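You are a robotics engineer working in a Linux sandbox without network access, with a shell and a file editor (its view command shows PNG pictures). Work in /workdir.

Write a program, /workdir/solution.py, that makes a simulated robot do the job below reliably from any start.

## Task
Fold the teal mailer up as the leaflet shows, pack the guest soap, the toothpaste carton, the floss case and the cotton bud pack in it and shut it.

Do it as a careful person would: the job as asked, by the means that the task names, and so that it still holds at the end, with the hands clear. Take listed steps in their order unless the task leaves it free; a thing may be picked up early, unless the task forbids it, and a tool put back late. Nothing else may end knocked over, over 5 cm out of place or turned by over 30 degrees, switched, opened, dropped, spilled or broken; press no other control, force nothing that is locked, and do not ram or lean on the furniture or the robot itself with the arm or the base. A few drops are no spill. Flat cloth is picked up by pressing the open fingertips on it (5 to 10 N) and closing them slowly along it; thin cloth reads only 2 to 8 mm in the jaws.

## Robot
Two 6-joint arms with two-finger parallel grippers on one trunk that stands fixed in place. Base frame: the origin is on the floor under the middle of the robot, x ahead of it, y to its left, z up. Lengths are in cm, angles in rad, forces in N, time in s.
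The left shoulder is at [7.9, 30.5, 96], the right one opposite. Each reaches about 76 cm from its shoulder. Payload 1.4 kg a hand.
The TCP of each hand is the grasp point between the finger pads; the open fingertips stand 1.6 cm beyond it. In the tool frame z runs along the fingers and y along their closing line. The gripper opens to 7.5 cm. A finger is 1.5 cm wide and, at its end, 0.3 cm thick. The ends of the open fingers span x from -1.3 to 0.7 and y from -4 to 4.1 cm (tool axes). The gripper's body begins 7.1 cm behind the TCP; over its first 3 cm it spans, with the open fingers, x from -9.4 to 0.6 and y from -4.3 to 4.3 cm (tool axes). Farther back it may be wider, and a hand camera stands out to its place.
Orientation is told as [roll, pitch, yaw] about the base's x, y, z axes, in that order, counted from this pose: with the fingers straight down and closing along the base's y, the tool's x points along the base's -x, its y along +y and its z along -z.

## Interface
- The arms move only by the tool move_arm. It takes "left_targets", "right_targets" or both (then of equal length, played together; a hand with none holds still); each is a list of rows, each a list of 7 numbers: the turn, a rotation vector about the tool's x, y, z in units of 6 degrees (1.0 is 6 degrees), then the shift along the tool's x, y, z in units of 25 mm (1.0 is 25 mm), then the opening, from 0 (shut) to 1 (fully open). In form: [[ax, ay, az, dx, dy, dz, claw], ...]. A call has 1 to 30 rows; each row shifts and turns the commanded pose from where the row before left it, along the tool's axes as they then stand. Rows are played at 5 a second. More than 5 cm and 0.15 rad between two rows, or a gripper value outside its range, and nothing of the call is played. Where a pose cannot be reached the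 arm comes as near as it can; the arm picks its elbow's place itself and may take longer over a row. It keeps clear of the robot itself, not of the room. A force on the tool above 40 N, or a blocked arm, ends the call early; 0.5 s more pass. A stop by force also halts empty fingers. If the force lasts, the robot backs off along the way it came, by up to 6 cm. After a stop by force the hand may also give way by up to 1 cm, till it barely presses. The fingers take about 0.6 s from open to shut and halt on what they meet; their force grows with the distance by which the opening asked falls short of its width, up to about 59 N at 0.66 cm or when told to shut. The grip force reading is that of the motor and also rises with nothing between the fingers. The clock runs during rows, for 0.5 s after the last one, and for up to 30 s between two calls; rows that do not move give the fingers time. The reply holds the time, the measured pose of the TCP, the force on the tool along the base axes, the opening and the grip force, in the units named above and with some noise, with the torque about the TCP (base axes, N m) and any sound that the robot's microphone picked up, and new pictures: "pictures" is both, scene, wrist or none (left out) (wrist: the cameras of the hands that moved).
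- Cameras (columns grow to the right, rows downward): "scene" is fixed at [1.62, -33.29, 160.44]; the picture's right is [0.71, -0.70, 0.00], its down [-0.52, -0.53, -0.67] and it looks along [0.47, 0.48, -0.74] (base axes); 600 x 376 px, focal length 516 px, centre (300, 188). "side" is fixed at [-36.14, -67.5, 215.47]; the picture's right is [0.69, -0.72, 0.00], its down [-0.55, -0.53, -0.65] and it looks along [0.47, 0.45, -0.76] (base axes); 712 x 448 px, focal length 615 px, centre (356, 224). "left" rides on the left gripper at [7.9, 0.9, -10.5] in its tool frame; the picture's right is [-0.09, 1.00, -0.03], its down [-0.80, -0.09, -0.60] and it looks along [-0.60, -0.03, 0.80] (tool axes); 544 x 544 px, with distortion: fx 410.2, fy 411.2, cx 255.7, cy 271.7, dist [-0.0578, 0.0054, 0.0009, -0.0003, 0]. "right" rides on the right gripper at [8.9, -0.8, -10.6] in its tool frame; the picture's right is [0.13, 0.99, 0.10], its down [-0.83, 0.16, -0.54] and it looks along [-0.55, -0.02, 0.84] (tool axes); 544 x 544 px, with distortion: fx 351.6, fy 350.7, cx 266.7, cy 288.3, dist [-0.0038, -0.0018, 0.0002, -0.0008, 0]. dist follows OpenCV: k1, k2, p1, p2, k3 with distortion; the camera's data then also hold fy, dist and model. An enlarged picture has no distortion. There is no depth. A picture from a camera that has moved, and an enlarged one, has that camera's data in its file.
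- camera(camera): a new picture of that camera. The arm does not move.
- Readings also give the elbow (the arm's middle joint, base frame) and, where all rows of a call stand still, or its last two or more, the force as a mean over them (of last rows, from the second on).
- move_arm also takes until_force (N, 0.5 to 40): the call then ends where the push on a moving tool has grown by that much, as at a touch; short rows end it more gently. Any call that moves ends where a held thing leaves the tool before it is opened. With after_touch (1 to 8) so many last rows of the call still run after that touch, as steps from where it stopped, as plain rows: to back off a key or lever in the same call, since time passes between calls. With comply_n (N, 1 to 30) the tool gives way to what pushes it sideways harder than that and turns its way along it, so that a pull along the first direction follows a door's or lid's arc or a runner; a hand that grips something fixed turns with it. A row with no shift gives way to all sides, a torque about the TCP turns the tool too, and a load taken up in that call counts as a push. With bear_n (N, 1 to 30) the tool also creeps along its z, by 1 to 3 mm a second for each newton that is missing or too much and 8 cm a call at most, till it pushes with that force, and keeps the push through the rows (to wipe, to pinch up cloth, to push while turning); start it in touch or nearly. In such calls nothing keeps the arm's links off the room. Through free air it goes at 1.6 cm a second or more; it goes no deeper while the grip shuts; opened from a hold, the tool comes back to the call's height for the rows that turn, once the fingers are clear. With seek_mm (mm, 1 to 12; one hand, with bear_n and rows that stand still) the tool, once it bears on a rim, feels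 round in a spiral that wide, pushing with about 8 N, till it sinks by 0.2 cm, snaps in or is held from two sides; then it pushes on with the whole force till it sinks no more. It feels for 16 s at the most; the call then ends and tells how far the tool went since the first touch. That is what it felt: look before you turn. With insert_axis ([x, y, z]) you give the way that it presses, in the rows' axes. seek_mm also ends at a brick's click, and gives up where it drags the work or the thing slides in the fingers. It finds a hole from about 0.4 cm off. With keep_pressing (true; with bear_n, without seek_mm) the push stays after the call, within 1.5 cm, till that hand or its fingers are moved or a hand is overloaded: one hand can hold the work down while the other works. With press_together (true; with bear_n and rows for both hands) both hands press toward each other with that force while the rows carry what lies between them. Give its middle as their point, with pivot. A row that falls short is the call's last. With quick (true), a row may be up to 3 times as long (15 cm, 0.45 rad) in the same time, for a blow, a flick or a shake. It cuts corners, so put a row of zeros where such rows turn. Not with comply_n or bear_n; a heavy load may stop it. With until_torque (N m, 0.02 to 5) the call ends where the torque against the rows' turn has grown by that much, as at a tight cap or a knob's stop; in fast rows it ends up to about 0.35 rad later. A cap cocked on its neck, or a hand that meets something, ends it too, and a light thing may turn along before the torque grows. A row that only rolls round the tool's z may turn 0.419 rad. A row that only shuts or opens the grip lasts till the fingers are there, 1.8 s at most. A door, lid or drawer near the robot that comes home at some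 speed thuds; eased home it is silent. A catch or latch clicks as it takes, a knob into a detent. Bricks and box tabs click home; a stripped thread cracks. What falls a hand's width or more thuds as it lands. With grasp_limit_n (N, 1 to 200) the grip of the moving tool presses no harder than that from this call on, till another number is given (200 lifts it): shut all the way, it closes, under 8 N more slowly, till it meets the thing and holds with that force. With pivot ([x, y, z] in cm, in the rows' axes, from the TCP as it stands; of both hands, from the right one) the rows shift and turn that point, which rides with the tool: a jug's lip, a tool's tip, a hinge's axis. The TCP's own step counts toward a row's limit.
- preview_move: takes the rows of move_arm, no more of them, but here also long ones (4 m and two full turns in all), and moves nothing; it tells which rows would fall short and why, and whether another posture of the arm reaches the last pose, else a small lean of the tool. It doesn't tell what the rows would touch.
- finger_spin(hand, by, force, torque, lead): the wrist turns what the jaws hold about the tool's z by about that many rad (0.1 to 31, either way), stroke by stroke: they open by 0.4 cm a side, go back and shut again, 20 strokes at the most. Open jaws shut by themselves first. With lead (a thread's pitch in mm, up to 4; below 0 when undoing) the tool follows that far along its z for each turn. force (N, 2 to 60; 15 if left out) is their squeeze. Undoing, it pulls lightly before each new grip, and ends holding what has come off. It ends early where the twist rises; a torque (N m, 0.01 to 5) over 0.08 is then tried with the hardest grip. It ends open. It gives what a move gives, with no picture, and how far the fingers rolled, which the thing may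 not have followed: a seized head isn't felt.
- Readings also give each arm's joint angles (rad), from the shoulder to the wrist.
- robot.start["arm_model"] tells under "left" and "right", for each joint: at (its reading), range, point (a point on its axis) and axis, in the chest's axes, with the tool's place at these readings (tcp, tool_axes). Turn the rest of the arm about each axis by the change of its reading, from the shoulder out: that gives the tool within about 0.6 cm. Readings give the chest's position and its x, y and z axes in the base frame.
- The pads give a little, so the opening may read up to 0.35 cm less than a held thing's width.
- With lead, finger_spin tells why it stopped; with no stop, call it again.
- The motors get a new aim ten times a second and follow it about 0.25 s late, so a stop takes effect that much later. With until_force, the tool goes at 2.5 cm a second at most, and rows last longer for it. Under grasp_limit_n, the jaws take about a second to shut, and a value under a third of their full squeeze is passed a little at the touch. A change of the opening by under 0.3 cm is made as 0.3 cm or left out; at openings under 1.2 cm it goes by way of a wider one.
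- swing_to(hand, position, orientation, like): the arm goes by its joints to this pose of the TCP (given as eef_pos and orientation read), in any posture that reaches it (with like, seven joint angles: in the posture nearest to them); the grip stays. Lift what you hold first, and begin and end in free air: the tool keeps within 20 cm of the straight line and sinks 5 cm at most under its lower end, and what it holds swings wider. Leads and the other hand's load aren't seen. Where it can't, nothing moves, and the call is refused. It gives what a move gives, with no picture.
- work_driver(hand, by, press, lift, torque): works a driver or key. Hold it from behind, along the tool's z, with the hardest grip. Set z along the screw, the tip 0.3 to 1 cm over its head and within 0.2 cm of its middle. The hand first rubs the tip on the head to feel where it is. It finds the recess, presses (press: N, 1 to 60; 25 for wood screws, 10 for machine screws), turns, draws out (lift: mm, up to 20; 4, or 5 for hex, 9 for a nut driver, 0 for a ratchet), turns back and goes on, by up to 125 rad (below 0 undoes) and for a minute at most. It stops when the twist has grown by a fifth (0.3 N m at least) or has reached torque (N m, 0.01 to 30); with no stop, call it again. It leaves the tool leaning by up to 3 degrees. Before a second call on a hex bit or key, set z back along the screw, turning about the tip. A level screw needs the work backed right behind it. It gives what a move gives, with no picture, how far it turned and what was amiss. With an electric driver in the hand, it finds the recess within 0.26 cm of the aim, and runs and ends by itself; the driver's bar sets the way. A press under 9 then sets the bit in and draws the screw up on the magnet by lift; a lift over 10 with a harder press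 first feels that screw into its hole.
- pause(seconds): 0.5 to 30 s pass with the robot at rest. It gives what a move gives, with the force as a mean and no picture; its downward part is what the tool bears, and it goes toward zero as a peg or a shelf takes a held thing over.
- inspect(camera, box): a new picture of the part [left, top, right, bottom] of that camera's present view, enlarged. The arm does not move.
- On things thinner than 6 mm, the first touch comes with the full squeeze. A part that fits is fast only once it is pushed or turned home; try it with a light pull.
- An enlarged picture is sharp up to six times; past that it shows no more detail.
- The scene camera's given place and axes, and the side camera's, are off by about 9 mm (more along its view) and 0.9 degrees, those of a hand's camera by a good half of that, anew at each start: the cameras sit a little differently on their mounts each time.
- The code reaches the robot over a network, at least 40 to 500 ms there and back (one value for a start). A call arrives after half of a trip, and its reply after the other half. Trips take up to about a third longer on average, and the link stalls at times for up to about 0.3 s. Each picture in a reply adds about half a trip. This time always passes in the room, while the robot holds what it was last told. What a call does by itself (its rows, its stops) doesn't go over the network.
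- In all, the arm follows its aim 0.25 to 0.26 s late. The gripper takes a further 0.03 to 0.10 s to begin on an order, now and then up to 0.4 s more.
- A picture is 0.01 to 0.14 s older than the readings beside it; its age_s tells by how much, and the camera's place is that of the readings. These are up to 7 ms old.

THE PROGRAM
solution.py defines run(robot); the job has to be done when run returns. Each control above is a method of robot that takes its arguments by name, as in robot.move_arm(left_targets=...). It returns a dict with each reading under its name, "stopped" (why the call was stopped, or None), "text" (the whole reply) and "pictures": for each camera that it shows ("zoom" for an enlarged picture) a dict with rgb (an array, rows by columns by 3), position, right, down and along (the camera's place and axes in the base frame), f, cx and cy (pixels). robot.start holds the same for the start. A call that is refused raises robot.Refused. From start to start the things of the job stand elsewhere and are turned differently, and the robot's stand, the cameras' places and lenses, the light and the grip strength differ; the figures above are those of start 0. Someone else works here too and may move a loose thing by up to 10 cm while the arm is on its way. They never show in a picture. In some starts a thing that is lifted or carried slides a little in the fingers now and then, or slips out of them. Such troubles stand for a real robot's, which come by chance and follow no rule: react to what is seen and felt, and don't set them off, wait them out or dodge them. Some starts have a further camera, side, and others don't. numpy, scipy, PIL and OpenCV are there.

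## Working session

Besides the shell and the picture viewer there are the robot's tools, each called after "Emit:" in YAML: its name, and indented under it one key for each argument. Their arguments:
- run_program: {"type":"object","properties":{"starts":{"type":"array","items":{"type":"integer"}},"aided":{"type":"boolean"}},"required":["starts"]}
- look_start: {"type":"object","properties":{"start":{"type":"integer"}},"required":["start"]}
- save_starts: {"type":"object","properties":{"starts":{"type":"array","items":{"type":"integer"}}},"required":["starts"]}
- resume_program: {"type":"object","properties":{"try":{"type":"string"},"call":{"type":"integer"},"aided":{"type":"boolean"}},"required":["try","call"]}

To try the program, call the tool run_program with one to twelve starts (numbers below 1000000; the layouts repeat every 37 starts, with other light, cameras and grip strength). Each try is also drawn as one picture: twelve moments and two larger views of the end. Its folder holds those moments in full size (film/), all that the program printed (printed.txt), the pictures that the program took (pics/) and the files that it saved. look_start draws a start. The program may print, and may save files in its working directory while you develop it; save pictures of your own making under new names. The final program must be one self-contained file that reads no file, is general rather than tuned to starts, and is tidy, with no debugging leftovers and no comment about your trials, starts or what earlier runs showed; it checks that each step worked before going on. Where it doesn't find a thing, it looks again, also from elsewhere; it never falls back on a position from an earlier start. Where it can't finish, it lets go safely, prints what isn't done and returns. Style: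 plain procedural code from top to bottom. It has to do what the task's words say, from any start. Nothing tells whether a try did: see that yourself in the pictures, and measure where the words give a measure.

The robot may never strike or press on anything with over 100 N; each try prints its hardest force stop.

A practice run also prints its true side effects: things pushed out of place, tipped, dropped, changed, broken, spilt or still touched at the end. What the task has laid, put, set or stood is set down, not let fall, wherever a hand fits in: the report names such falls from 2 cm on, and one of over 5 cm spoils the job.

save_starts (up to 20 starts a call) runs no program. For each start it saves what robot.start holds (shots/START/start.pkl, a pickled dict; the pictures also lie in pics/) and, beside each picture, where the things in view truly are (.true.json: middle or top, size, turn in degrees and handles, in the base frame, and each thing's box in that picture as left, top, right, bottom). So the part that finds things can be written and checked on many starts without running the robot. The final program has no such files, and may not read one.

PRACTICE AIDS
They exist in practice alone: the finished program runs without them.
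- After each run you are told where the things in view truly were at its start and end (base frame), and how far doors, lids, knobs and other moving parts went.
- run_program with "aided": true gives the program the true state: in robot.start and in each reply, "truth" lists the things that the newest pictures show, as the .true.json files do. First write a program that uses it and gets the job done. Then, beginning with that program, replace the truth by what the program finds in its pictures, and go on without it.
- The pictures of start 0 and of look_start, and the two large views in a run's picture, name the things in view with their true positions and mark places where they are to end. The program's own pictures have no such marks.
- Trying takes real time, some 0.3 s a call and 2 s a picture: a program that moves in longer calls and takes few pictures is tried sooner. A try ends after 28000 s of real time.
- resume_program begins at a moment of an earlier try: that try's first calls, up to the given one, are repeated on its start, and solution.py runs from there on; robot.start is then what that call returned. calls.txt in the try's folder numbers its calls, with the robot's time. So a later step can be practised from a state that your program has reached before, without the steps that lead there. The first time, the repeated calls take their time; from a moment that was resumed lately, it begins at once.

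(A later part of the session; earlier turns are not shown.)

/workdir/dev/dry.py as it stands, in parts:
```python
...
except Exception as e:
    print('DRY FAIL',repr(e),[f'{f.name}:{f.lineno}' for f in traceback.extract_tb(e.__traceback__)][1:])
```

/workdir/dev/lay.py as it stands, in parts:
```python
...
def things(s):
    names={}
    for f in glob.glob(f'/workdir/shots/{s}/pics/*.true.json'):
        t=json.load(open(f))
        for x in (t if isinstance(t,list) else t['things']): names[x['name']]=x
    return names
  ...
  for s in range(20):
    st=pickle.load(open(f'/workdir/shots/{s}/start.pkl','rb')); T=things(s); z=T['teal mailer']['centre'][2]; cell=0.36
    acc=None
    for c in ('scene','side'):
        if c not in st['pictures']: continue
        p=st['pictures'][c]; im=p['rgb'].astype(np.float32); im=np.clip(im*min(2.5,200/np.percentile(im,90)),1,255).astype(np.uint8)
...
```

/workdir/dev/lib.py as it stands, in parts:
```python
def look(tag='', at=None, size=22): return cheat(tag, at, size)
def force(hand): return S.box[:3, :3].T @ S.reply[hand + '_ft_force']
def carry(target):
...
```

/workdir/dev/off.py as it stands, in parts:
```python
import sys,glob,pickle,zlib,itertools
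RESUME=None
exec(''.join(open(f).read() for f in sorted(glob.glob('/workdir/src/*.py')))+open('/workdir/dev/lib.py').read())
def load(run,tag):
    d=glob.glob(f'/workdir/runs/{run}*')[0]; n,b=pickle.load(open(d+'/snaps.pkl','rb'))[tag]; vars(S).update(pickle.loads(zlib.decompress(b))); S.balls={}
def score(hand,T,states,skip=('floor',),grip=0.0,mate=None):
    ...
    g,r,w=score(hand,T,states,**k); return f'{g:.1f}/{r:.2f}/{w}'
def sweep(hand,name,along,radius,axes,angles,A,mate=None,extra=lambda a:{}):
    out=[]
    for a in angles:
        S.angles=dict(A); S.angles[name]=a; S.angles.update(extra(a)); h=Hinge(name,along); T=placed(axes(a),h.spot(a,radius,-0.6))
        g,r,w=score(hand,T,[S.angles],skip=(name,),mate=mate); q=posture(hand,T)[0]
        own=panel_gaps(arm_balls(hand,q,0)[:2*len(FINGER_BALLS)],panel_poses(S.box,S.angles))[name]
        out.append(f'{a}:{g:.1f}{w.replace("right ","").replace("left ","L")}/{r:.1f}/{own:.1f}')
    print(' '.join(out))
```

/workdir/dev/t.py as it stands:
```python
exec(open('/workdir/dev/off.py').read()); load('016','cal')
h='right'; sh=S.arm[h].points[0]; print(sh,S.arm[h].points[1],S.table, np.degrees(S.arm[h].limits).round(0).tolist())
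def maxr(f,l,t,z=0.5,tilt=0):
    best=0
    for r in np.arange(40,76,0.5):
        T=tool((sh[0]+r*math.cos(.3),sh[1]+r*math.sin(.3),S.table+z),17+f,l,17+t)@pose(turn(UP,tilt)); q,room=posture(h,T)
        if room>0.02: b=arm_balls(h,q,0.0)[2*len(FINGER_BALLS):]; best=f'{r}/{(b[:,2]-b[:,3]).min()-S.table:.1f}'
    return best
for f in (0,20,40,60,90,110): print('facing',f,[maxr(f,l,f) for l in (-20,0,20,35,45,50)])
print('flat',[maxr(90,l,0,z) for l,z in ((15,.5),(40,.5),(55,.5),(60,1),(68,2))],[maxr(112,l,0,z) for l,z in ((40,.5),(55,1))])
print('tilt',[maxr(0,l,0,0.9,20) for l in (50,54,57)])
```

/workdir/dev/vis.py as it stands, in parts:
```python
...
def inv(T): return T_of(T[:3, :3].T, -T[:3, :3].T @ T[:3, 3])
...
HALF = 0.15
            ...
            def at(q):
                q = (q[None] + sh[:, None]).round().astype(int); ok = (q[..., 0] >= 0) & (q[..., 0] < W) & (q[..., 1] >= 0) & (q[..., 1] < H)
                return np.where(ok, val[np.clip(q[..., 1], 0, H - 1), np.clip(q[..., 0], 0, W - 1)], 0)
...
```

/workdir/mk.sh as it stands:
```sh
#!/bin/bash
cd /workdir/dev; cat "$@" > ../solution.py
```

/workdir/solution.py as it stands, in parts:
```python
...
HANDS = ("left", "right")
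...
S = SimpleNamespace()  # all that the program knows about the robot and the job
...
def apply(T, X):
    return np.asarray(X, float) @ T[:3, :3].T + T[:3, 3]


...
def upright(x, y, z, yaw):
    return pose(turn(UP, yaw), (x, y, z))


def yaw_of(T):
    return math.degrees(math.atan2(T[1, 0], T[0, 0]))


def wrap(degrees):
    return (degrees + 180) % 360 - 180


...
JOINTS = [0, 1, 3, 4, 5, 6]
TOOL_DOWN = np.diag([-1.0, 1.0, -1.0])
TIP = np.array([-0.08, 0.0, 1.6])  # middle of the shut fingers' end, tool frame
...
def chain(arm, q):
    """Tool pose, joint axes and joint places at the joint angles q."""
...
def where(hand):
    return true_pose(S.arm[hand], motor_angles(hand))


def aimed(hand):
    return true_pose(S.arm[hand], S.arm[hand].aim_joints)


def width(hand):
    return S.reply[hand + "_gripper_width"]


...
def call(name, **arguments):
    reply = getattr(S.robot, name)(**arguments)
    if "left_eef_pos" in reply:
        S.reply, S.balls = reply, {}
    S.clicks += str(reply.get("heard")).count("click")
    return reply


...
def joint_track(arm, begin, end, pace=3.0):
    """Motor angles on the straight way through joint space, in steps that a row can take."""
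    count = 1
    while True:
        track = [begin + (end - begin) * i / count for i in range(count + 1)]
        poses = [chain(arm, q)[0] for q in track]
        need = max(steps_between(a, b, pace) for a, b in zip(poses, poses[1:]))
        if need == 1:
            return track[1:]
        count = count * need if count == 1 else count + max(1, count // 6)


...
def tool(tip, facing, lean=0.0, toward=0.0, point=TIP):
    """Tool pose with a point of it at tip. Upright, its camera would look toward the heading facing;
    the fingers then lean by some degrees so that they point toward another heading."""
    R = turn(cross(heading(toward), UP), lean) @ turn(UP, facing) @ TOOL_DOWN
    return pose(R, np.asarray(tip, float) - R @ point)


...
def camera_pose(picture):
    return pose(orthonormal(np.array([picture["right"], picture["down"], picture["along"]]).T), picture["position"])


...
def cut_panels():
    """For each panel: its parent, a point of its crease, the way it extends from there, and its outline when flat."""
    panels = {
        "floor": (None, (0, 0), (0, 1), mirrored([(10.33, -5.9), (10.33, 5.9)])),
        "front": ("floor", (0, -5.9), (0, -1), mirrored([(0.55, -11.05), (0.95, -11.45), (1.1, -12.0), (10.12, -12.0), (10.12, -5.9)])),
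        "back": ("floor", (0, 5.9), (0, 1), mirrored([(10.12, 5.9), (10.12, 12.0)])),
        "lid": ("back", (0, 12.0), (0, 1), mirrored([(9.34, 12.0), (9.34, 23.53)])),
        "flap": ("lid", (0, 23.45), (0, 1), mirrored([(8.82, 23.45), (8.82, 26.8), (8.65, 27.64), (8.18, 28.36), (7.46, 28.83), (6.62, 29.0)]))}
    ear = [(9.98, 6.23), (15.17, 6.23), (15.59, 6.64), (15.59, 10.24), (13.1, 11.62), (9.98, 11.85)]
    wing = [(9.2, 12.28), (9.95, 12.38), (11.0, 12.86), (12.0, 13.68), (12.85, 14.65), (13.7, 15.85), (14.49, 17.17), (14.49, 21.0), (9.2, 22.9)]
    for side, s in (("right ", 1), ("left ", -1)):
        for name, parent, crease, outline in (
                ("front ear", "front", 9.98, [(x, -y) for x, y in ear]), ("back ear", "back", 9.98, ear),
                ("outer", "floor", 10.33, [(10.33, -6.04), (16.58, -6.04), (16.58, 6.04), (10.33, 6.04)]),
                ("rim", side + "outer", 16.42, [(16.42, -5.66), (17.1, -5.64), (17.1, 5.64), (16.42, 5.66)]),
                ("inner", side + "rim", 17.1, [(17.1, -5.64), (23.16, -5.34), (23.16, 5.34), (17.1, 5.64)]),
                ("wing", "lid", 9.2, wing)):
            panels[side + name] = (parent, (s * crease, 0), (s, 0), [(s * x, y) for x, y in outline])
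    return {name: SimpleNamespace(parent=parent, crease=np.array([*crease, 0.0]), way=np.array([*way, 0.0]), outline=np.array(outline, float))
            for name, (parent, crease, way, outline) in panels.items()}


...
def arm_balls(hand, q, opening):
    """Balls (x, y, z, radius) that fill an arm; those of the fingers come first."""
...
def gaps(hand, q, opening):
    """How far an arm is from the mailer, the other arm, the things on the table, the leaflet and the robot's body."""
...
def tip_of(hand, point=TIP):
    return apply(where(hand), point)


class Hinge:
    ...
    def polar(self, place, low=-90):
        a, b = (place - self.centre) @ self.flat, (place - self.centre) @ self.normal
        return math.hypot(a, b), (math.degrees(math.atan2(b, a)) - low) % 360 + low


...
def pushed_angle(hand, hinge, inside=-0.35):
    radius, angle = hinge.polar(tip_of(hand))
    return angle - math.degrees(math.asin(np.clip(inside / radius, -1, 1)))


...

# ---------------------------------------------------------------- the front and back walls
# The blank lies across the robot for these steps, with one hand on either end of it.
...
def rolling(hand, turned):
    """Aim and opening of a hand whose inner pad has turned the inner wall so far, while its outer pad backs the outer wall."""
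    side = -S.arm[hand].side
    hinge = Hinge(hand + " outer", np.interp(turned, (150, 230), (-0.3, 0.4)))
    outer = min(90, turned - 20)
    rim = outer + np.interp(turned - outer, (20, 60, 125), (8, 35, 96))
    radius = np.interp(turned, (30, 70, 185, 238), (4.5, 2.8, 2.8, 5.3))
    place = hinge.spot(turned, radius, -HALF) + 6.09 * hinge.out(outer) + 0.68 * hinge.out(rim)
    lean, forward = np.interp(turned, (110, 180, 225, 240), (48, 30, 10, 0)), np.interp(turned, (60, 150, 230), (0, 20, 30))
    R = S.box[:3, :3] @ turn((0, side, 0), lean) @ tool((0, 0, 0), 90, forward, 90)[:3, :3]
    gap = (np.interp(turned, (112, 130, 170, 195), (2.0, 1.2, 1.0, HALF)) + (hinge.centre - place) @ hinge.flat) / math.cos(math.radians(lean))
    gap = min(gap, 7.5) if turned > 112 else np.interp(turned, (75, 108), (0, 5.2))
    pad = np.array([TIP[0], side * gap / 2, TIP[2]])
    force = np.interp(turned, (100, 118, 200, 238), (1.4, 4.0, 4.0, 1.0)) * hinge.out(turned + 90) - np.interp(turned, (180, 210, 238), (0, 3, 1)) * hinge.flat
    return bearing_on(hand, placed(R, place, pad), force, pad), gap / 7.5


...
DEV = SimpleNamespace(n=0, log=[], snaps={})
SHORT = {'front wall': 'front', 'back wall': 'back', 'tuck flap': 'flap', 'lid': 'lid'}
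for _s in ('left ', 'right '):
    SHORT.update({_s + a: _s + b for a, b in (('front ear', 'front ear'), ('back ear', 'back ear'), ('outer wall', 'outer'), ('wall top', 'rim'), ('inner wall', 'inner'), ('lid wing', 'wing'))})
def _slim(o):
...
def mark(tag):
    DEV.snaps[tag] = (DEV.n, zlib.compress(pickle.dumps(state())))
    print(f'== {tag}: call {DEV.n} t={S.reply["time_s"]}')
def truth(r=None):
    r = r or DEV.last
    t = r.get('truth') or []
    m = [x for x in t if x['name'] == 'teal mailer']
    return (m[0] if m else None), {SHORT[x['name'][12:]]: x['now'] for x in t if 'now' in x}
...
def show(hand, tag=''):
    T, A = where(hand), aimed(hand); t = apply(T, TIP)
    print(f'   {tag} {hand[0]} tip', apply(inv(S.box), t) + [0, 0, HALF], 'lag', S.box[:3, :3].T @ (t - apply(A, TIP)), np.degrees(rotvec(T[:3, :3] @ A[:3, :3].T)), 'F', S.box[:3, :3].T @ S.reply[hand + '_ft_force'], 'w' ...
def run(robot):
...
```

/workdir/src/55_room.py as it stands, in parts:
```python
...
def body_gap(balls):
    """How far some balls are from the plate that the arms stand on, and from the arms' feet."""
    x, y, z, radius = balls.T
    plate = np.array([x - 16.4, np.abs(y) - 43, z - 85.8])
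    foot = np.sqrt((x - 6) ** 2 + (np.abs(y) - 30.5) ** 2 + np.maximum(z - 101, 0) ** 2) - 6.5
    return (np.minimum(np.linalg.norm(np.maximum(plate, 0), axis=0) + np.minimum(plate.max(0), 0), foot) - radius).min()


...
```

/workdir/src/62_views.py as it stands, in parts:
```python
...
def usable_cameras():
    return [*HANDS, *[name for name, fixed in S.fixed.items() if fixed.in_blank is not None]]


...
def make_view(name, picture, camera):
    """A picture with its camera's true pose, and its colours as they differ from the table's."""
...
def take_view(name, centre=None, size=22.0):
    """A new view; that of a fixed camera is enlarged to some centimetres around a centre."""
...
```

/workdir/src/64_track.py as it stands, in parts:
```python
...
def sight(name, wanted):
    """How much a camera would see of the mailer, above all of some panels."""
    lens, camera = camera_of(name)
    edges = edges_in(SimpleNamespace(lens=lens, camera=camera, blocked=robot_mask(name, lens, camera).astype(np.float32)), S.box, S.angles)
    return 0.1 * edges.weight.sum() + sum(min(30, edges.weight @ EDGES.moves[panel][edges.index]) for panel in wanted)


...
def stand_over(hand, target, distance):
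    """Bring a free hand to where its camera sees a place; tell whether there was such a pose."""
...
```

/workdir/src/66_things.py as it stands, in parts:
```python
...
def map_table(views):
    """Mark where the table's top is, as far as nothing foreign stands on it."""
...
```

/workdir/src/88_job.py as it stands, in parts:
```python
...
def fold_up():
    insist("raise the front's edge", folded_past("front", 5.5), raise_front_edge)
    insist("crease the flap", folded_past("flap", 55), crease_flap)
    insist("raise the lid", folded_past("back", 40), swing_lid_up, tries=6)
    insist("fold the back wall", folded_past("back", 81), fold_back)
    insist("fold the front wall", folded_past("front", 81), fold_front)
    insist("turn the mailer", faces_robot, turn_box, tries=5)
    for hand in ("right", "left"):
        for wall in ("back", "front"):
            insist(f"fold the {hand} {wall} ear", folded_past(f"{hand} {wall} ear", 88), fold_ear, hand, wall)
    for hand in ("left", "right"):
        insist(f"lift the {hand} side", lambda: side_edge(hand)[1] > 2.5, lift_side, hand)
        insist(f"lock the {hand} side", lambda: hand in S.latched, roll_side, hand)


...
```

```bash
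cd /workdir; mkdir -p old; mv dev/x*.py dev/an.py dev/base.py dev/vis.py dev/t.py dev/tops.py old/; cp dev/lib.py old/lib.py; cp src/90_dev.py old/90_dev.py
cat > src/90_dev.py <<'EOF'


# ---------------------------------------------------------------- dev harness
import pickle, base64, zlib, traceback, os, time
np.set_printoptions(precision=2, suppress=True, linewidth=200)
DEV = SimpleNamespace(n=0, log=[], snaps={}, lines=[], truth={}, skip=None, stop=None, t0=time.time(), retries=[], pics=0)
SHORT = {'front wall': 'front', 'back wall': 'back', 'tuck flap': 'flap', 'lid': 'lid'}
for _s in ('left ', 'right '):
    SHORT.update({_s + a: _s + b for a, b in (('front ear', 'front ear'), ('back ear', 'back ear'), ('outer wall', 'outer'), ('wall top', 'rim'), ('inner wall', 'inner'), ('lid wing', 'wing'))})
def note(*a): DEV.lines.append(' '.join(str(x) for x in a))
def _slim(o):
    if isinstance(o, dict): return {k: (np.broadcast_to(np.uint8(0), v.shape) if k == 'rgb' else _slim(v)) for k, v in o.items() if k != 'truth'}
    if isinstance(o, SimpleNamespace): return SimpleNamespace(**_slim(vars(o)))
    if isinstance(o, list): return [_slim(v) for v in o]
    return o
def state(): return zlib.compress(pickle.dumps(_slim({k: v for k, v in vars(S).items() if k != 'robot'})), 1)
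def wrapped(f):
    g = globals()[f.__name__]
    return lambda *a, **k: f(g, *a, **k)
@wrapped
def call(real, name, **arguments):
    DEV.n += 1
    reply = real(name, **arguments)
    if "left_eef_pos" in reply:
        if reply['stopped'] or any('reach' in k for k in reply): note('  !!', DEV.n, reply['stopped'], [str(reply[k])[:200] for k in reply if 'reach' in k])
        if reply.get('heard'): note('  ~~', DEV.n, reply['heard'])
    DEV.truth.update({x['name']: x for x in reply.get('truth') or []})
    e = dict(n=DEV.n, name=name, reply=dict(reply), last={k: v for k, v in S.reply.items() if k != 'pictures'}, aim={h: a.aim_joints for h, a in S.arm.items()},
             by='>'.join(f.name for f in traceback.extract_stack()[:-2] if f.filename == call.__code__.co_filename and f.name not in ('<lambda>', 'run', 'insist', 'follow', 'play', 'counted')))
    if reply.get('pictures'):
        e['state'] = state(); DEV.pics += 1
        e['reply']['pictures'] = {c: dict(p, rgb=None, png=cv2.imencode('.png', p['rgb'])[1]) for c, p in reply['pictures'].items()}
    DEV.log.append(e)
    return reply
def mark(tag):
    DEV.snaps[tag] = (DEV.n, state())
    note(f'== {tag}: call {DEV.n} t={S.reply["time_s"]}')
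def brief(a): return ' '.join(f"{k.replace('right ', 'R').replace('left ', 'L').replace(' ear', 'E')}={v}" for k, v in a.items())
def true_angles(): return {SHORT[k[12:]]: x['now'] for k, x in DEV.truth.items() if 'now' in x}
@wrapped
def look(real, folded=None, **k):
    DEV.truth, n, before = {}, DEV.n, S.box
    real(folded, **k)
    m, a = DEV.truth.get('teal mailer'), true_angles()
    d = inv(before) @ S.box
    text = f'   look[{n + 1}-{DEV.n}] {DEV.fit} at {S.box[0, 3]:.1f},{S.box[1, 3]:.1f},{yaw_of(S.box):.0f} moved {d[0, 3]:.1f},{d[1, 3]:.1f},{yaw_of(d):.0f}'
    if m:
        e = S.box[:3, 3] - m['centre'] - S.gauge
        text += f' err {e[0]:.1f},{e[1]:.1f},{wrap(yaw_of(S.box) - m["yaw"]):.0f}' + (f' TILT {m["tilt"]}' if m['tilt'] else '')
    note(text, brief({p: f'{v:.0f}/{a[p]:.0f}' if p in a else f'{v:.0f}' for p, v in S.angles.items() if p in (folded or ()) or p in a and abs(a[p] - v) > 3.5 or p in S.loose and 0.01 < abs(v) < 13 and 'ear' not in p}))
    DEV.log[-1]['look'] = dict(first=n + 1, folded=folded, options=k, box=S.box, angles=dict(S.angles), truth=DEV.truth)
@wrapped
def interpret(real, views, *a):
    fit = real(views, *a); DEV.fit = ''.join(v.name[:2] for v in views) + f' q{fit[0]:.2f}'
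    return fit
def thing_error(name):
    T, x = S.things[name], DEV.truth.get(name)
    text = f'{name.split()[1]} {T[0, 3]:.1f},{T[1, 3]:.1f},{yaw_of(T):.0f}'
    if x: e = T[:3, 3] - x['centre'] - S.gauge; text += f' err {e[0]:.1f},{e[1]:.1f},{math.remainder(yaw_of(T) - x["yaw"], 90):.0f}' + (f' TILT {x["tilt"]}' if x.get('tilt') else '')
    return text
@wrapped
def sight_thing(real, hand, name):
    DEV.truth = {}; ok = real(hand, name); note(f'   sight[{DEV.n}]', ok, thing_error(name)); return ok
@wrapped
def find_things(real, names):
    DEV.truth = {}; real(names); note(f'   found[{DEV.n}]', ' | '.join(thing_error(n) for n in names))
@wrapped
def survey(real, count):
    if DEV.skip: return
    DEV.truth = {}; real(count); m = DEV.truth.get('teal mailer')
    S.gauge = S.box[:3, 3] - m['centre'] if m else np.zeros(3)
    note(f'   survey[{DEV.n}]', S.box[:3, 3], round(yaw_of(S.box), 1), m and m['yaw'], 'gauge', S.gauge, 'views', [len(a.views) for a in S.arm.values()], usable_cameras()[2:])
@wrapped
def prise(real, *a):
    r = real(*a); note(f'   prise {r:.0f}'); return r
@wrapped
def press_on(real, hand, hinge, *a):
    real(hand, hinge, *a); note(f'   pressed to {pushed_angle(hand, hinge):.0f} r {polar(hinge, tip_of(hand))[0]:.1f}')
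@wrapped
def begin(real, robot):
    if not RESUME: return real(robot)
    DEV.n, DEV.skip = RESUME[0], RESUME[2].split('#')[0]; vars(S).update(pickle.loads(zlib.decompress(base64.b64decode(RESUME[1])))); S.robot = robot
    if 'left_eef_pos' in robot.start: S.reply = robot.start
    S.balls = {}
    if 'resumed' in globals(): resumed()
@wrapped
def look_around(real):
    if not DEV.skip: real()
class Stop(BaseException): pass
@wrapped
def insist(real, what, done, step, *arguments, **k):
    if DEV.skip and DEV.skip != what: return
    DEV.skip, count = None, [0]
    def counted(*a):
        count[0] += 1; mark(f'{what}#{count[0]}')
        if STOP and STOP in f'{what}#{count[0]}': raise Stop
        if count[0] > 1 and not any(w in what for w in ('straight', 'raise the lid')): DEV.retries.append(what)
        try: step(*a)
        except Exception as e:
            note('  FAILED', DEV.n, repr(e), [f'{f.name}:{f.lineno}' for f in traceback.extract_tb(e.__traceback__) if f.name != '<lambda>'][1:]); raise
    real(what, done, counted, *arguments, **k)
@wrapped
def run(real, robot):
    try: real(robot)
    except Stop: pass
    except Exception: note(traceback.format_exc()[-1200:]); print(DEV.lines[-1][-300:])
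    finally:
        print('calls', DEV.n, 'pics', DEV.pics, 'real', round(time.time() - DEV.t0), 'retries', DEV.retries)
        open('log.txt', 'w').write('\n'.join(DEV.lines) + '\n'); pickle.dump(DEV.log, open('log.pkl', 'wb')); pickle.dump(DEV.snaps, open('snaps.pkl', 'wb'))
def show(hand, tag=''):
    T, A = where(hand), aimed(hand); t = apply(T, TIP)
    note(f'   {tag} {hand[0]} tip', apply(inv(S.box), t) + [0, 0, HALF], 'lag', S.box[:3, :3].T @ (t - apply(A, TIP)), 'F', S.box[:3, :3].T @ S.reply[hand + '_ft_force'], 'w', width(hand))
def peek(tag='', cam='scene', at=(0, 3, 3), size=20):
    DEV.truth = {}; take_view(cam, apply(S.box, at), size); m = DEV.truth.get('teal mailer')
    note(f'   peek[{DEV.n}] {tag}', m and (m['centre'], m['yaw'], m['tilt']), brief({k: round(v) for k, v in true_angles().items() if abs(v - S.angles[k]) > 2}))
def mt(x, y, z, facing, lean=0, toward=0, point=TIP):
    y0 = yaw_of(S.box); return tool(at(x, y, z), facing + y0, lean, toward + y0, point)
EOF
cat > mk.py <<'EOF'
#!/usr/bin/env python3
"""mk.py [-r run tag] [-s stop] [-x extra.py]: build a dev solution.py;  mk.py final"""
import sys,glob,pickle,base64,argparse
p=argparse.ArgumentParser(); p.add_argument('final',nargs='?'); p.add_argument('-r',nargs=2); p.add_argument('-s'); p.add_argument('-x'); a=p.parse_args()
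src=''.join(open(f).read() for f in sorted(glob.glob('/workdir/src/[0-8]*.py')))
if not a.final:
    res=None
    if a.r:
        d=glob.glob(f'/workdir/runs/{a.r[0]}*')[0]; snaps=pickle.load(open(d+'/snaps.pkl','rb')); tag=next(k for k in snaps if a.r[1] in k)
        n,b=snaps[tag]; res=(n,base64.b64encode(b).decode(),tag); print('resume',d.split('/')[-1],n,tag)
    src+=open('/workdir/src/90_dev.py').read()+f'RESUME = {res!r}\nSTOP = {a.s!r}\n'+(open('/workdir/dev/'+a.x).read() if a.x else '')
compile(src,'solution.py','exec'); open('/workdir/solution.py','w').write(src)
EOF
rm dev/lib.py mk.sh; python3 - <<'EOF'
s=open('/workdir/dev/off.py').read()
s=s.replace("RESUME=None","RESUME=STOP=None").replace("+open('/workdir/dev/lib.py').read()","")
s=s.replace("n,b=pickle.load(open(d+'/snaps.pkl','rb'))[tag]","sn=pickle.load(open(d+'/snaps.pkl','rb')); n,b=sn[next(k for k in sn if tag in k)]")
s=s[:s.index('def sweep')]
open('/workdir/dev/off.py','w').write(s)
EOF
./mk.py; python3 -m pyflakes solution.py 2>&1 | head -20
cat > dev/sim.py <<'EOF'
"""ideal-robot run of the whole job on saved starts"""
exec(open('/workdir/dev/lay.py').read().split("if __name__")[0])
import time
def call(name,**a):
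    DEV.n+=1
    for h,arm in S.arm.items():
        T=chain(arm,arm.aim_joints)[0]; q=np.zeros(7); q[JOINTS]=arm.aim_joints; w=max(0.9,7.5*arm.grip)
        if S.held and S.held.hand==h: w=THINGS[S.held.name][1]
        for n,X in S.things.items():
            if np.linalg.norm(X[:3,3]-apply(aimed(h),TIP))<3 and arm.grip==0: w=THINGS[n][1]
        S.reply.update({h+'_eef_pos':T[:3,3],h+'_orientation':Rotation.from_matrix(T[:3,:3]@TOOL_DOWN).as_euler('xyz'),h+'_joint angles':q,h+'_gripper_width':w})
    S.reply['stopped']=None; S.balls={}; S.clicks=2
    for h in S.arm:
        if h+'_targets' in a and S.box is not None:
            g=gaps(h,S.arm[h].aim_joints,S.arm[h].grip); b=arm_balls(h,S.arm[h].aim_joints,S.arm[h].grip)
            if g[1]<1.0 or g[4]<0: note('TIGHT',h,g,[f.name for f in traceback.extract_stack()[-6:-3]])
    return S.reply
def look(folded=None,moved=0,by=()):
    S.angles|=folded or {}
    for h in by:
        if not stand_over(h,apply(S.box,(0,4,3)),38): note('NO VANTAGE',h)
def sight_thing(h,n): return True
def survey(c): pass
def press_on(*a): pass
def look_around():
    m=TT['teal mailer']; S.box=upright(*m['centre'],m['yaw']); S.table=m['centre'][2]-HALF
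    S.things={n:upright(*TT[n]['centre'][:2],S.table,TT[n]['yaw']+90*(TT[n]['size'][1]>TT[n]['size'][0])) for n in THINGS}
    keep=dict(S.reply); S.reply.update(ST0); map_table([make_view(c,f.picture,f.pose) for c,f in S.fixed.items()]+[make_view(h,S.arm[h].lens,camera_pose(S.arm[h].lens)) for h in HANDS]); S.reply=keep
    S.top|=(np.abs(MAP_X-46)<10)&(MAP_Y>-49)&(MAP_Y<58)
for s in map(int,sys.argv[1:]):
    st=pickle.load(open(f'/workdir/shots/{s}/start.pkl','rb')); ST0=dict(st); TT=things(s); DEV.lines=[]; DEV.n=0; DEV.retries=[]; t=time.time()
    if not all(n in TT for n in THINGS): print(s,'not all seen'); continue
    os.chdir('/tmp'); print('--- start',s,TT['teal mailer']['centre'],TT['teal mailer']['yaw']); run(SimpleNamespace(start=st,Refused=KeyboardInterrupt))
    print('   pushes',sum('straight' in l for l in DEV.lines),f'{time.time()-t:.0f}s'); print('\n'.join([l for l in DEV.lines if not l.startswith(('==','   prise'))][:6]))
EOF
python3 dev/sim.py 12 0
```

```text
python3.13: No module named pyflakes
--- start 12 [43.4, -0.2, 73.6] -156.0
Not finished: could not lift the left side: it does not come right. The steps after that are not done either.
calls 402 pics 0 real 6 retries ['turn the mailer', 'lift the left side', 'lift the left side', 'lift the left side']
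   pushes 2 6s
TIGHT right [-1.35 26.84 -2.02 23.82 -0.25] ['unpin', 'withdraw', 'go']
TIGHT right [-1.35 26.84 -2.02 23.82 -0.25] ['unpin', 'withdraw', 'go']
TIGHT right [-1.35 10.3  -2.02 23.82 -0.25] ['unpin', 'withdraw', 'go']
--- start 0 [40.7, 19.9, 73.9] -97.0
Not finished: could not lift the left side: it does not come right. The steps after that are not done either.
calls 386 pics 0 real 11 retries ['turn the mailer', 'lift the left side', 'lift the left side', 'lift the left side']
   pushes 2 6s
TIGHT right [-1.37 27.07 -1.95 23.49 -0.04] ['unpin', 'withdraw', 'go']
TIGHT right [-1.37 27.07 -1.95 23.49 -0.04] ['unpin', 'withdraw', 'go']
TIGHT right [-1.37 10.12 -1.95 23.49 -0.04] ['unpin', 'withdraw', 'go']
```

```bash
cd /workdir; sed -i 's/^def press_on(\*a): pass/def press_on(*a): pass\ndef prise(h,hi,l,p,top,c=1): return top+2/' dev/sim.py; sed -i 's/g\[4\]<0: note/g[4]<-0.3: note/' dev/sim.py; (python3 dev/sim.py 0 1 2 3 4 5 6 7 8 9 > /tmp/a.txt 2>&1 &  python3 dev/sim.py 10 11 12 13 14 15 16 17 18 19 > /tmp/b.txt 2>&1; wait); cat /tmp/a.txt /tmp/b.txt | grep -v '^$' | cut -c1-260
```

```text
--- start 0 [40.7, 19.9, 73.9] -97.0
The mailer is folded, packed and shut.
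calls 518 pics 0 real 8 retries ['turn the mailer']
   pushes 2 8s
--- start 1 [41.0, 2.6, 73.8] 106.0
The mailer is folded, packed and shut.
calls 529 pics 0 real 16 retries ['turn the mailer']
   pushes 3 8s
--- start 2 [44.3, 0.1, 73.8] -86.0
The mailer is folded, packed and shut.
calls 540 pics 0 real 25 retries ['turn the mailer']
   pushes 3 8s
TIGHT left [-1.49 27.58 -1.56 24.5  -0.8 ] ['unpin', 'withdraw', 'go']
TIGHT left [-1.49 27.58 -1.56 24.5  -0.8 ] ['unpin', 'withdraw', 'go']
TIGHT left [-1.49 10.24 -1.56 24.5  -0.8 ] ['unpin', 'withdraw', 'go']
--- start 3 [39.7, -1.1, 73.2] -119.0
Not finished: could not set the guest soap aside: the left hand cannot get to [26.8 37.  78. ]. The steps after that are not done either.
calls 65 pics 0 real 27 retries ['set the guest soap aside', 'set the guest soap aside', 'set the guest soap aside', 'set the guest soap aside', 'set the guest soap aside', 'set the guest soap aside']
   pushes 0 3s
  FAILED 1 Failed('the left hand cannot get to [26.8 37.  78. ]') ['set_aside:1600', 'rake:1561', 'reach:614']
  FAILED 9 Failed('the left hand cannot get to [26.8 37.  78. ]') ['set_aside:1600', 'rake:1561', 'reach:614']
  FAILED 17 Failed('the left hand cannot get to [26.8 37.  78. ]') ['set_aside:1600', 'rake:1561', 'reach:614']
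  FAILED 25 Failed('the left hand cannot get to [26.8 37.  78. ]') ['set_aside:1600', 'rake:1561', 'reach:614']
  FAILED 33 Failed('the left hand cannot get to [26.8 37.  78. ]') ['set_aside:1600', 'rake:1561', 'reach:614']
  FAILED 41 Failed('the left hand cannot get to [26.8 37.  78. ]') ['set_aside:1600', 'rake:1561', 'reach:614']
--- start 4 [42.2, 13.3, 75.0] -91.0
The mailer is folded, packed and shut.
calls 543 pics 0 real 36 retries ['turn the mailer']
   pushes 3 9s
--- start 5 [47.9, 13.7, 73.8] -173.0
The mailer is folded, packed and shut.
calls 524 pics 0 real 44 retries ['turn the mailer']
   pushes 2 8s
--- start 6 [44.5, 4.7, 73.3] -155.0
The mailer is folded, packed and shut.
calls 534 pics 0 real 52 retries ['turn the mailer']
   pushes 2 8s
--- start 7 [53.6, 22.6, 74.5] 102.0
The mailer is folded, packed and shut.
calls 522 pics 0 real 60 retries ['turn the mailer']
   pushes 3 8s
--- start 8 [49.4, 14.0, 74.4] 142.0
The mailer is folded, packed and shut.
calls 515 pics 0 real 68 retries ['turn the mailer']
   pushes 2 8s
--- start 9 [53.1, 9.4, 73.9] 48.0
The mailer is folded, packed and shut.
calls 539 pics 0 real 76 retries ['turn the mailer']
   pushes 4 9s
TIGHT left [-1.41 27.31 -1.71 24.24 -0.62] ['unpin', 'withdraw', 'go']
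TIGHT left [-1.41 27.31 -1.71 24.24 -0.62] ['unpin', 'withdraw', 'go']
TIGHT left [-1.41 10.18 -1.71 24.24 -0.62] ['unpin', 'withdraw', 'go']
--- start 10 [46.2, 5.8, 75.0] -115.0
The mailer is folded, packed and shut.
calls 539 pics 0 real 9 retries ['set the guest soap aside', 'turn the mailer']
   pushes 2 9s
--- start 11 [40.8, 15.2, 74.6] -96.0
The mailer is folded, packed and shut.
calls 522 pics 0 real 17 retries ['turn the mailer']
   pushes 3 8s
--- start 12 [43.4, -0.2, 73.6] -156.0
The mailer is folded, packed and shut.
calls 535 pics 0 real 25 retries ['turn the mailer']
   pushes 2 8s
--- start 13 [38.6, -5.8, 73.5] -102.0
The mailer is folded, packed and shut.
calls 531 pics 0 real 33 retries ['turn the mailer']
   pushes 3 8s
TIGHT right [-1.48 27.66 -1.67 24.15 -0.61] ['unpin', 'withdraw', 'go']
TIGHT right [-1.48 27.66 -1.67 24.15 -0.61] ['unpin', 'withdraw', 'go']
TIGHT right [-1.48 10.37 -1.67 24.15 -0.61] ['unpin', 'withdraw', 'go']
--- start 14 [45.2, -3.1, 74.3] -47.0
The mailer is folded, packed and shut.
calls 534 pics 0 real 41 retries ['turn the mailer']
   pushes 2 8s
--- start 15 [43.2, 2.8, 73.5] -106.0
The mailer is folded, packed and shut.
calls 532 pics 0 real 49 retries ['turn the mailer']
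   pushes 3 8s
--- start 16 [40.8, 7.9, 73.8] -107.0
The mailer is folded, packed and shut.
calls 531 pics 0 real 57 retries ['turn the mailer']
   pushes 3 8s
TIGHT right [-1.35 26.7  -1.95 24.12 -0.53] ['unpin', 'withdraw', 'go']
TIGHT right [-1.35 26.7  -1.95 24.12 -0.53] ['unpin', 'withdraw', 'go']
TIGHT right [-1.35 10.19 -1.95 24.12 -0.53] ['unpin', 'withdraw', 'go']
--- start 17 [40.9, 0.4, 75.1] -95.0
The mailer is folded, packed and shut.
calls 539 pics 0 real 65 retries ['turn the mailer']
   pushes 3 8s
--- start 18 [43.5, 0.5, 74.0] 145.0
The mailer is folded, packed and shut.
calls 525 pics 0 real 73 retries ['turn the mailer']
   pushes 2 8s
--- start 19 [38.4, 15.6, 73.4] -96.0
The mailer is folded, packed and shut.
calls 533 pics 0 real 80 retries ['turn the mailer']
   pushes 3 8s
```

```bash
cd /workdir; ./mk.py
```

```text
(no output)
```

Emit:
run_program:
  starts: [12]
  aided: true

```text
start 12: the program ran to its end; ended at 248 s after 136 calls; force stops 0; side effects: none; picture: runs/071_start12/film.png
truly, at the start (base frame, cm): teal mailer middle [43.4, -0.2, 73.6], turned -156.0 degrees; guest soap middle [31.8, -34.0, 74.5], turned 145.0 degrees; teal mailer inside top [43.6, -0.6, 73.8], turned -156.0 degrees; toothpaste carton middle [44.9, 27.2, 74.5], turned 177.0 degrees; floss case middle [40.2, -30.4, 74.3], turned -172.0 degrees; cotton bud pack middle [28.5, 38.1, 74.4], turned 172.0 degrees; teal mailer right front ear middle [28.3, 2.8, 73.6], turned to -0.0 degrees (shut 90.0, open 0.0); teal mailer front wall middle [39.8, 8.0, 73.6], turned to 0.0 degrees (shut 90.0, open 0.0); teal mailer right back ear middle [35.4, -13.3, 73.6], turned to 0.0 degrees (shut 90.0, open 0.0); teal mailer right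 wall top middle [28.0, -6.9, 73.6], turned to 0.0 degrees (shut 90.0, open 0.0); teal mailer right outer wall middle [31.1, -5.6, 73.6], turned to -0.0 degrees (shut 90.0, open 0.0); teal mailer right inner wall middle [25.0, -8.3, 73.6], turned to 0.0 degrees (shut 90.0, open 0.0); teal mailer right lid wing middle [40.1, -21.1, 73.6], turned to 0.0 degrees (shut 90.0, open 0.0); teal mailer back wall middle [47.0, -8.4, 73.6], turned to -0.0 degrees (shut 90.0, open 0.0); teal mailer left front ear middle [51.4, 13.0, 73.6], turned to -0.0 degrees (shut 90.0, open 0.0); teal mailer lid middle [50.5, -16.4, 73.6], turned to -0.0 degrees (shut 90.0, open 0.0)
truly, at the end (base frame, cm): teal mailer middle [40.5, 6.1, 73.6], turned -178.0 degrees; guest soap middle [41.0, -40.6, 74.5], turned 179.0 degrees; teal mailer inside top [40.5, 5.7, 73.8], turned -178.0 degrees; toothpaste carton middle [54.8, 40.4, 74.5], turned 180.0 degrees; floss case middle [53.4, -40.5, 74.3], turned -179.0 degrees; cotton bud pack middle [41.1, 40.7, 74.4], turned 180.0 degrees; teal mailer tuck flap middle [41.5, -20.0, 73.6], turned to -0.0 degrees (shut 90.0, open 0.0); teal mailer right front ear middle [27.6, 14.5, 73.6], turned to 0.0 degrees (shut 90.0, open 0.0); teal mailer front wall middle [40.2, 15.0, 73.6], turned to -0.0 degrees (shut 90.0, open 0.0); teal mailer right lid wing middle [29.7, -12.1, 73.6], turned to 0.0 degrees (shut 90.0, open 0.0); teal mailer lid middle [41.2, -11.6, 73.6], turned to 0.0 degrees (shut 90.0, open 0.0); teal mailer left front ear middle [52.8, 15.4, 73.6], turned to 0.0 degrees (shut 90.0, open 0.0)
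truly, parts that move: teal mailer right front ear turns from 90 (shut) to 0 (open) degrees: -0 at the start, -0 to -0 on the way, 0 at the end; teal mailer front wall turns from 90 (shut) to 0 (open) degrees: 0 at the start, 0 to 0 on the way, -0 at the end; teal mailer right back ear turns from 90 (shut) to 0 (open) degrees: 0 at the start, 0 to 0 on the way, 0 at the end; teal mailer right wall top turns from 90 (shut) to 0 (open) degrees: 0 at the start, 0 to 0 on the way, 0 at the end; teal mailer right outer wall turns from 90 (shut) to 0 (open) degrees: -0 at the start, -0 to -0 on the way, 0 at the end; teal mailer right inner wall turns from 90 (shut) to 0 (open) degrees: 0 at the start, 0 to 0 on the way, 0 at the end; teal mailer right lid wing turns from 90 (shut) to 0 (open) degrees: 0 at the start, 0 to 0 on the way, 0 at the end; teal mailer back wall turns from 90 (shut) to 0 (open) degrees: -0 at the start, -0 to -0 on the way, 0 at the end
Not finished: a move was cut short: row 9 (row 9: the arm would meet the robot's body; short by 1.0 cm and 0.105 rad). The steps after that are not done either.
calls 136 pics 46 real 220 retries []
```

```bash
cd /workdir; cat runs/071*/log.txt | cut -c1-240
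```

```text
   survey[40] [44.4  -0.2  73.55] -156.2 -156.0 gauge [ 1.   -0.   -0.05] views [6, 6] ['scene', 'side']
   found[58] soap 32.8,-34.2,-33 err -0.1,-0.2,2 | bud 29.5,38.8,-6 err -0.0,0.7,2 | carton 46.3,27.7,-4 err 0.4,0.5,-1 | case 41.0,-30.7,-80 err -0.2,-0.3,2
== set the cotton bud pack aside#1: call 58 t=99.4
   sight[60] True bud 29.5,38.4,-8 err 0.0,0.3,0
   sight[68] True bud 42.1,41.1,0 err 0.0,0.4,-0
== set the guest soap aside#1: call 68 t=115.3
   sight[71] True soap 32.9,-34.3,-34 err 0.1,-0.3,1
   sight[79] True soap 42.2,-41.0,-1 err 0.1,-0.4,0
== set the floss case aside#1: call 79 t=133.7
   sight[81] True case 41.1,-30.6,7 err -0.1,-0.2,-1
   sight[89] True case 54.4,-41.0,0
== set the toothpaste carton aside#1: call 89 t=150.3
   sight[92] True carton 46.2,27.3,-4 err 0.3,0.1,-1
   sight[100] True carton 56.1,40.9,0 err 0.3,0.5,-0
== lay the flat mailer straight#1: call 100 t=171.0
   look[105-108] riscsi q0.61 at 43.3,9.0,-167 moved -0.6,0.3,3 err 0.1,0.1,0 
== lay the flat mailer straight#2: call 109 t=190.7
   look[114-117] riscsi q0.61 at 41.6,6.3,-178 moved 0.3,-0.1,4 err 0.1,0.2,0 
  !! 128 None ["row 9 (row 9: the arm would meet the robot's body; short by 1.0 cm and 0.105 rad)"]
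```

```bash
cd /workdir; cat > dev/t.py <<'EOF'
exec(open('/workdir/dev/off.py').read())
L=pickle.load(open(glob.glob('/workdir/runs/071*')[0]+'/log.pkl','rb')); load('071','straight#2')
for e in L[117:131]:
    print(e['n'],e['by'],[(e['aim'][h],np.array(e['last'][h+'_joint angles'])[JOINTS],e['last'][h+'_eef_pos'],round(body_gap(arm_balls(h,e['aim'][h],1)[:-6]),1)) for h in ('right',)])
print(S.arm['right'].limits)
EOF
python3 dev/t.py
```

```text
118 lay_out>push_blank>park>travel [(array([-0.52,  0.16,  1.63,  1.35,  1.55, -0.18]), array([-0.51,  0.16,  1.63,  1.35,  1.55, -0.17]), [29.53, -43.6, 98.55], np.float64(11.6))]
119 survey>survey>swing [(array([-0.52,  0.16,  1.63,  1.35,  1.55, -0.18]), array([-0.51,  0.16,  1.63,  1.35,  1.55, -0.17]), [29.55, -43.61, 98.54], np.float64(11.6))]
120 survey>survey>view_blank>shoot [(array([-0.52,  0.16,  1.63,  1.35,  1.55, -0.18]), array([-0.51,  0.16,  1.63,  1.35,  1.55, -0.17]), [29.55, -43.61, 98.54], np.float64(11.6))]
121 survey>survey>swing [(array([-0.52,  0.16,  1.63,  1.35,  1.55, -0.18]), array([-0.51,  0.16,  1.63,  1.35,  1.55, -0.17]), [29.55, -43.61, 98.54], np.float64(11.6))]
122 survey>survey>view_blank>shoot [(array([-0.52,  0.16,  1.63,  1.35,  1.55, -0.18]), array([-0.51,  0.16,  1.63,  1.35,  1.55, -0.17]), [29.55, -43.61, 98.54], np.float64(11.6))]
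123 survey>survey>swing [(array([-0.52,  0.16,  1.63,  1.35,  1.55, -0.18]), array([-0.51,  0.16,  1.63,  1.35,  1.55, -0.17]), [29.55, -43.61, 98.54], np.float64(11.6))]
124 survey>survey>view_blank>shoot [(array([-0.52,  0.16,  1.63,  1.35,  1.55, -0.18]), array([-0.51,  0.16,  1.63,  1.35,  1.55, -0.17]), [29.55, -43.61, 98.54], np.float64(11.6))]
125 survey>survey>swing [(array([-0.52,  0.16,  1.63,  1.35,  1.55, -0.18]), array([-0.51,  0.16,  1.63,  1.35,  1.55, -0.17]), [29.55, -43.61, 98.54], np.float64(11.6))]
126 survey>survey>swing [(array([ 0.95, -0.15,  2.08,  0.95,  1.8 , -0.14]), array([ 0.95, -0.15,  2.07,  0.96,  1.8 , -0.14]), [24.21, -12.09, 95.6], np.float64(6.6))]
127 survey>survey>view_blank>shoot [(array([ 0.95, -0.15,  2.08,  0.95,  1.8 , -0.14]), array([ 0.95, -0.15,  2.07,  0.96,  1.8 , -0.14]), [24.21, -12.09, 95.6], np.float64(6.6))]
128 survey>survey>swing [(array([ 1.45,  0.32,  2.32,  0.35,  2.34, -0.74]), array([ 1.31,  0.19,  2.25,  0.52,  2.19, -0.58]), [24.23, -6.47, 87.2], np.float64(-3.0))]
129 stand_back>let_go>go [(array([ 1.31,  0.19,  2.25,  0.52,  2.19, -0.58]), array([ 1.31,  0.19,  2.25,  0.52,  2.19, -0.58]), [24.18, -6.45, 87.15], np.float64(0.4))]
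130 stand_back>let_go>set_grip [(array([ 1.31,  0.19,  2.25,  0.52,  2.19, -0.58]), array([ 1.31,  0.19,  2.25,  0.52,  2.19, -0.58]), [24.18, -6.45, 87.15], np.float64(0.4))]
131 stand_back>let_go>withdraw>go [(array([ 1.31,  0.19,  2.25,  0.52,  2.19, -0.58]), array([ 1.31,  0.19,  2.25,  0.52,  2.19, -0.58]), [24.18, -6.46, 87.15], np.float64(0.4))]
[[-2.58  3.02]
 [-1.54  2.06]
 [ 0.03  3.05]
 [-1.54  1.54]
 [ 0.03  3.11]
 [-2.06  2.06]]
```

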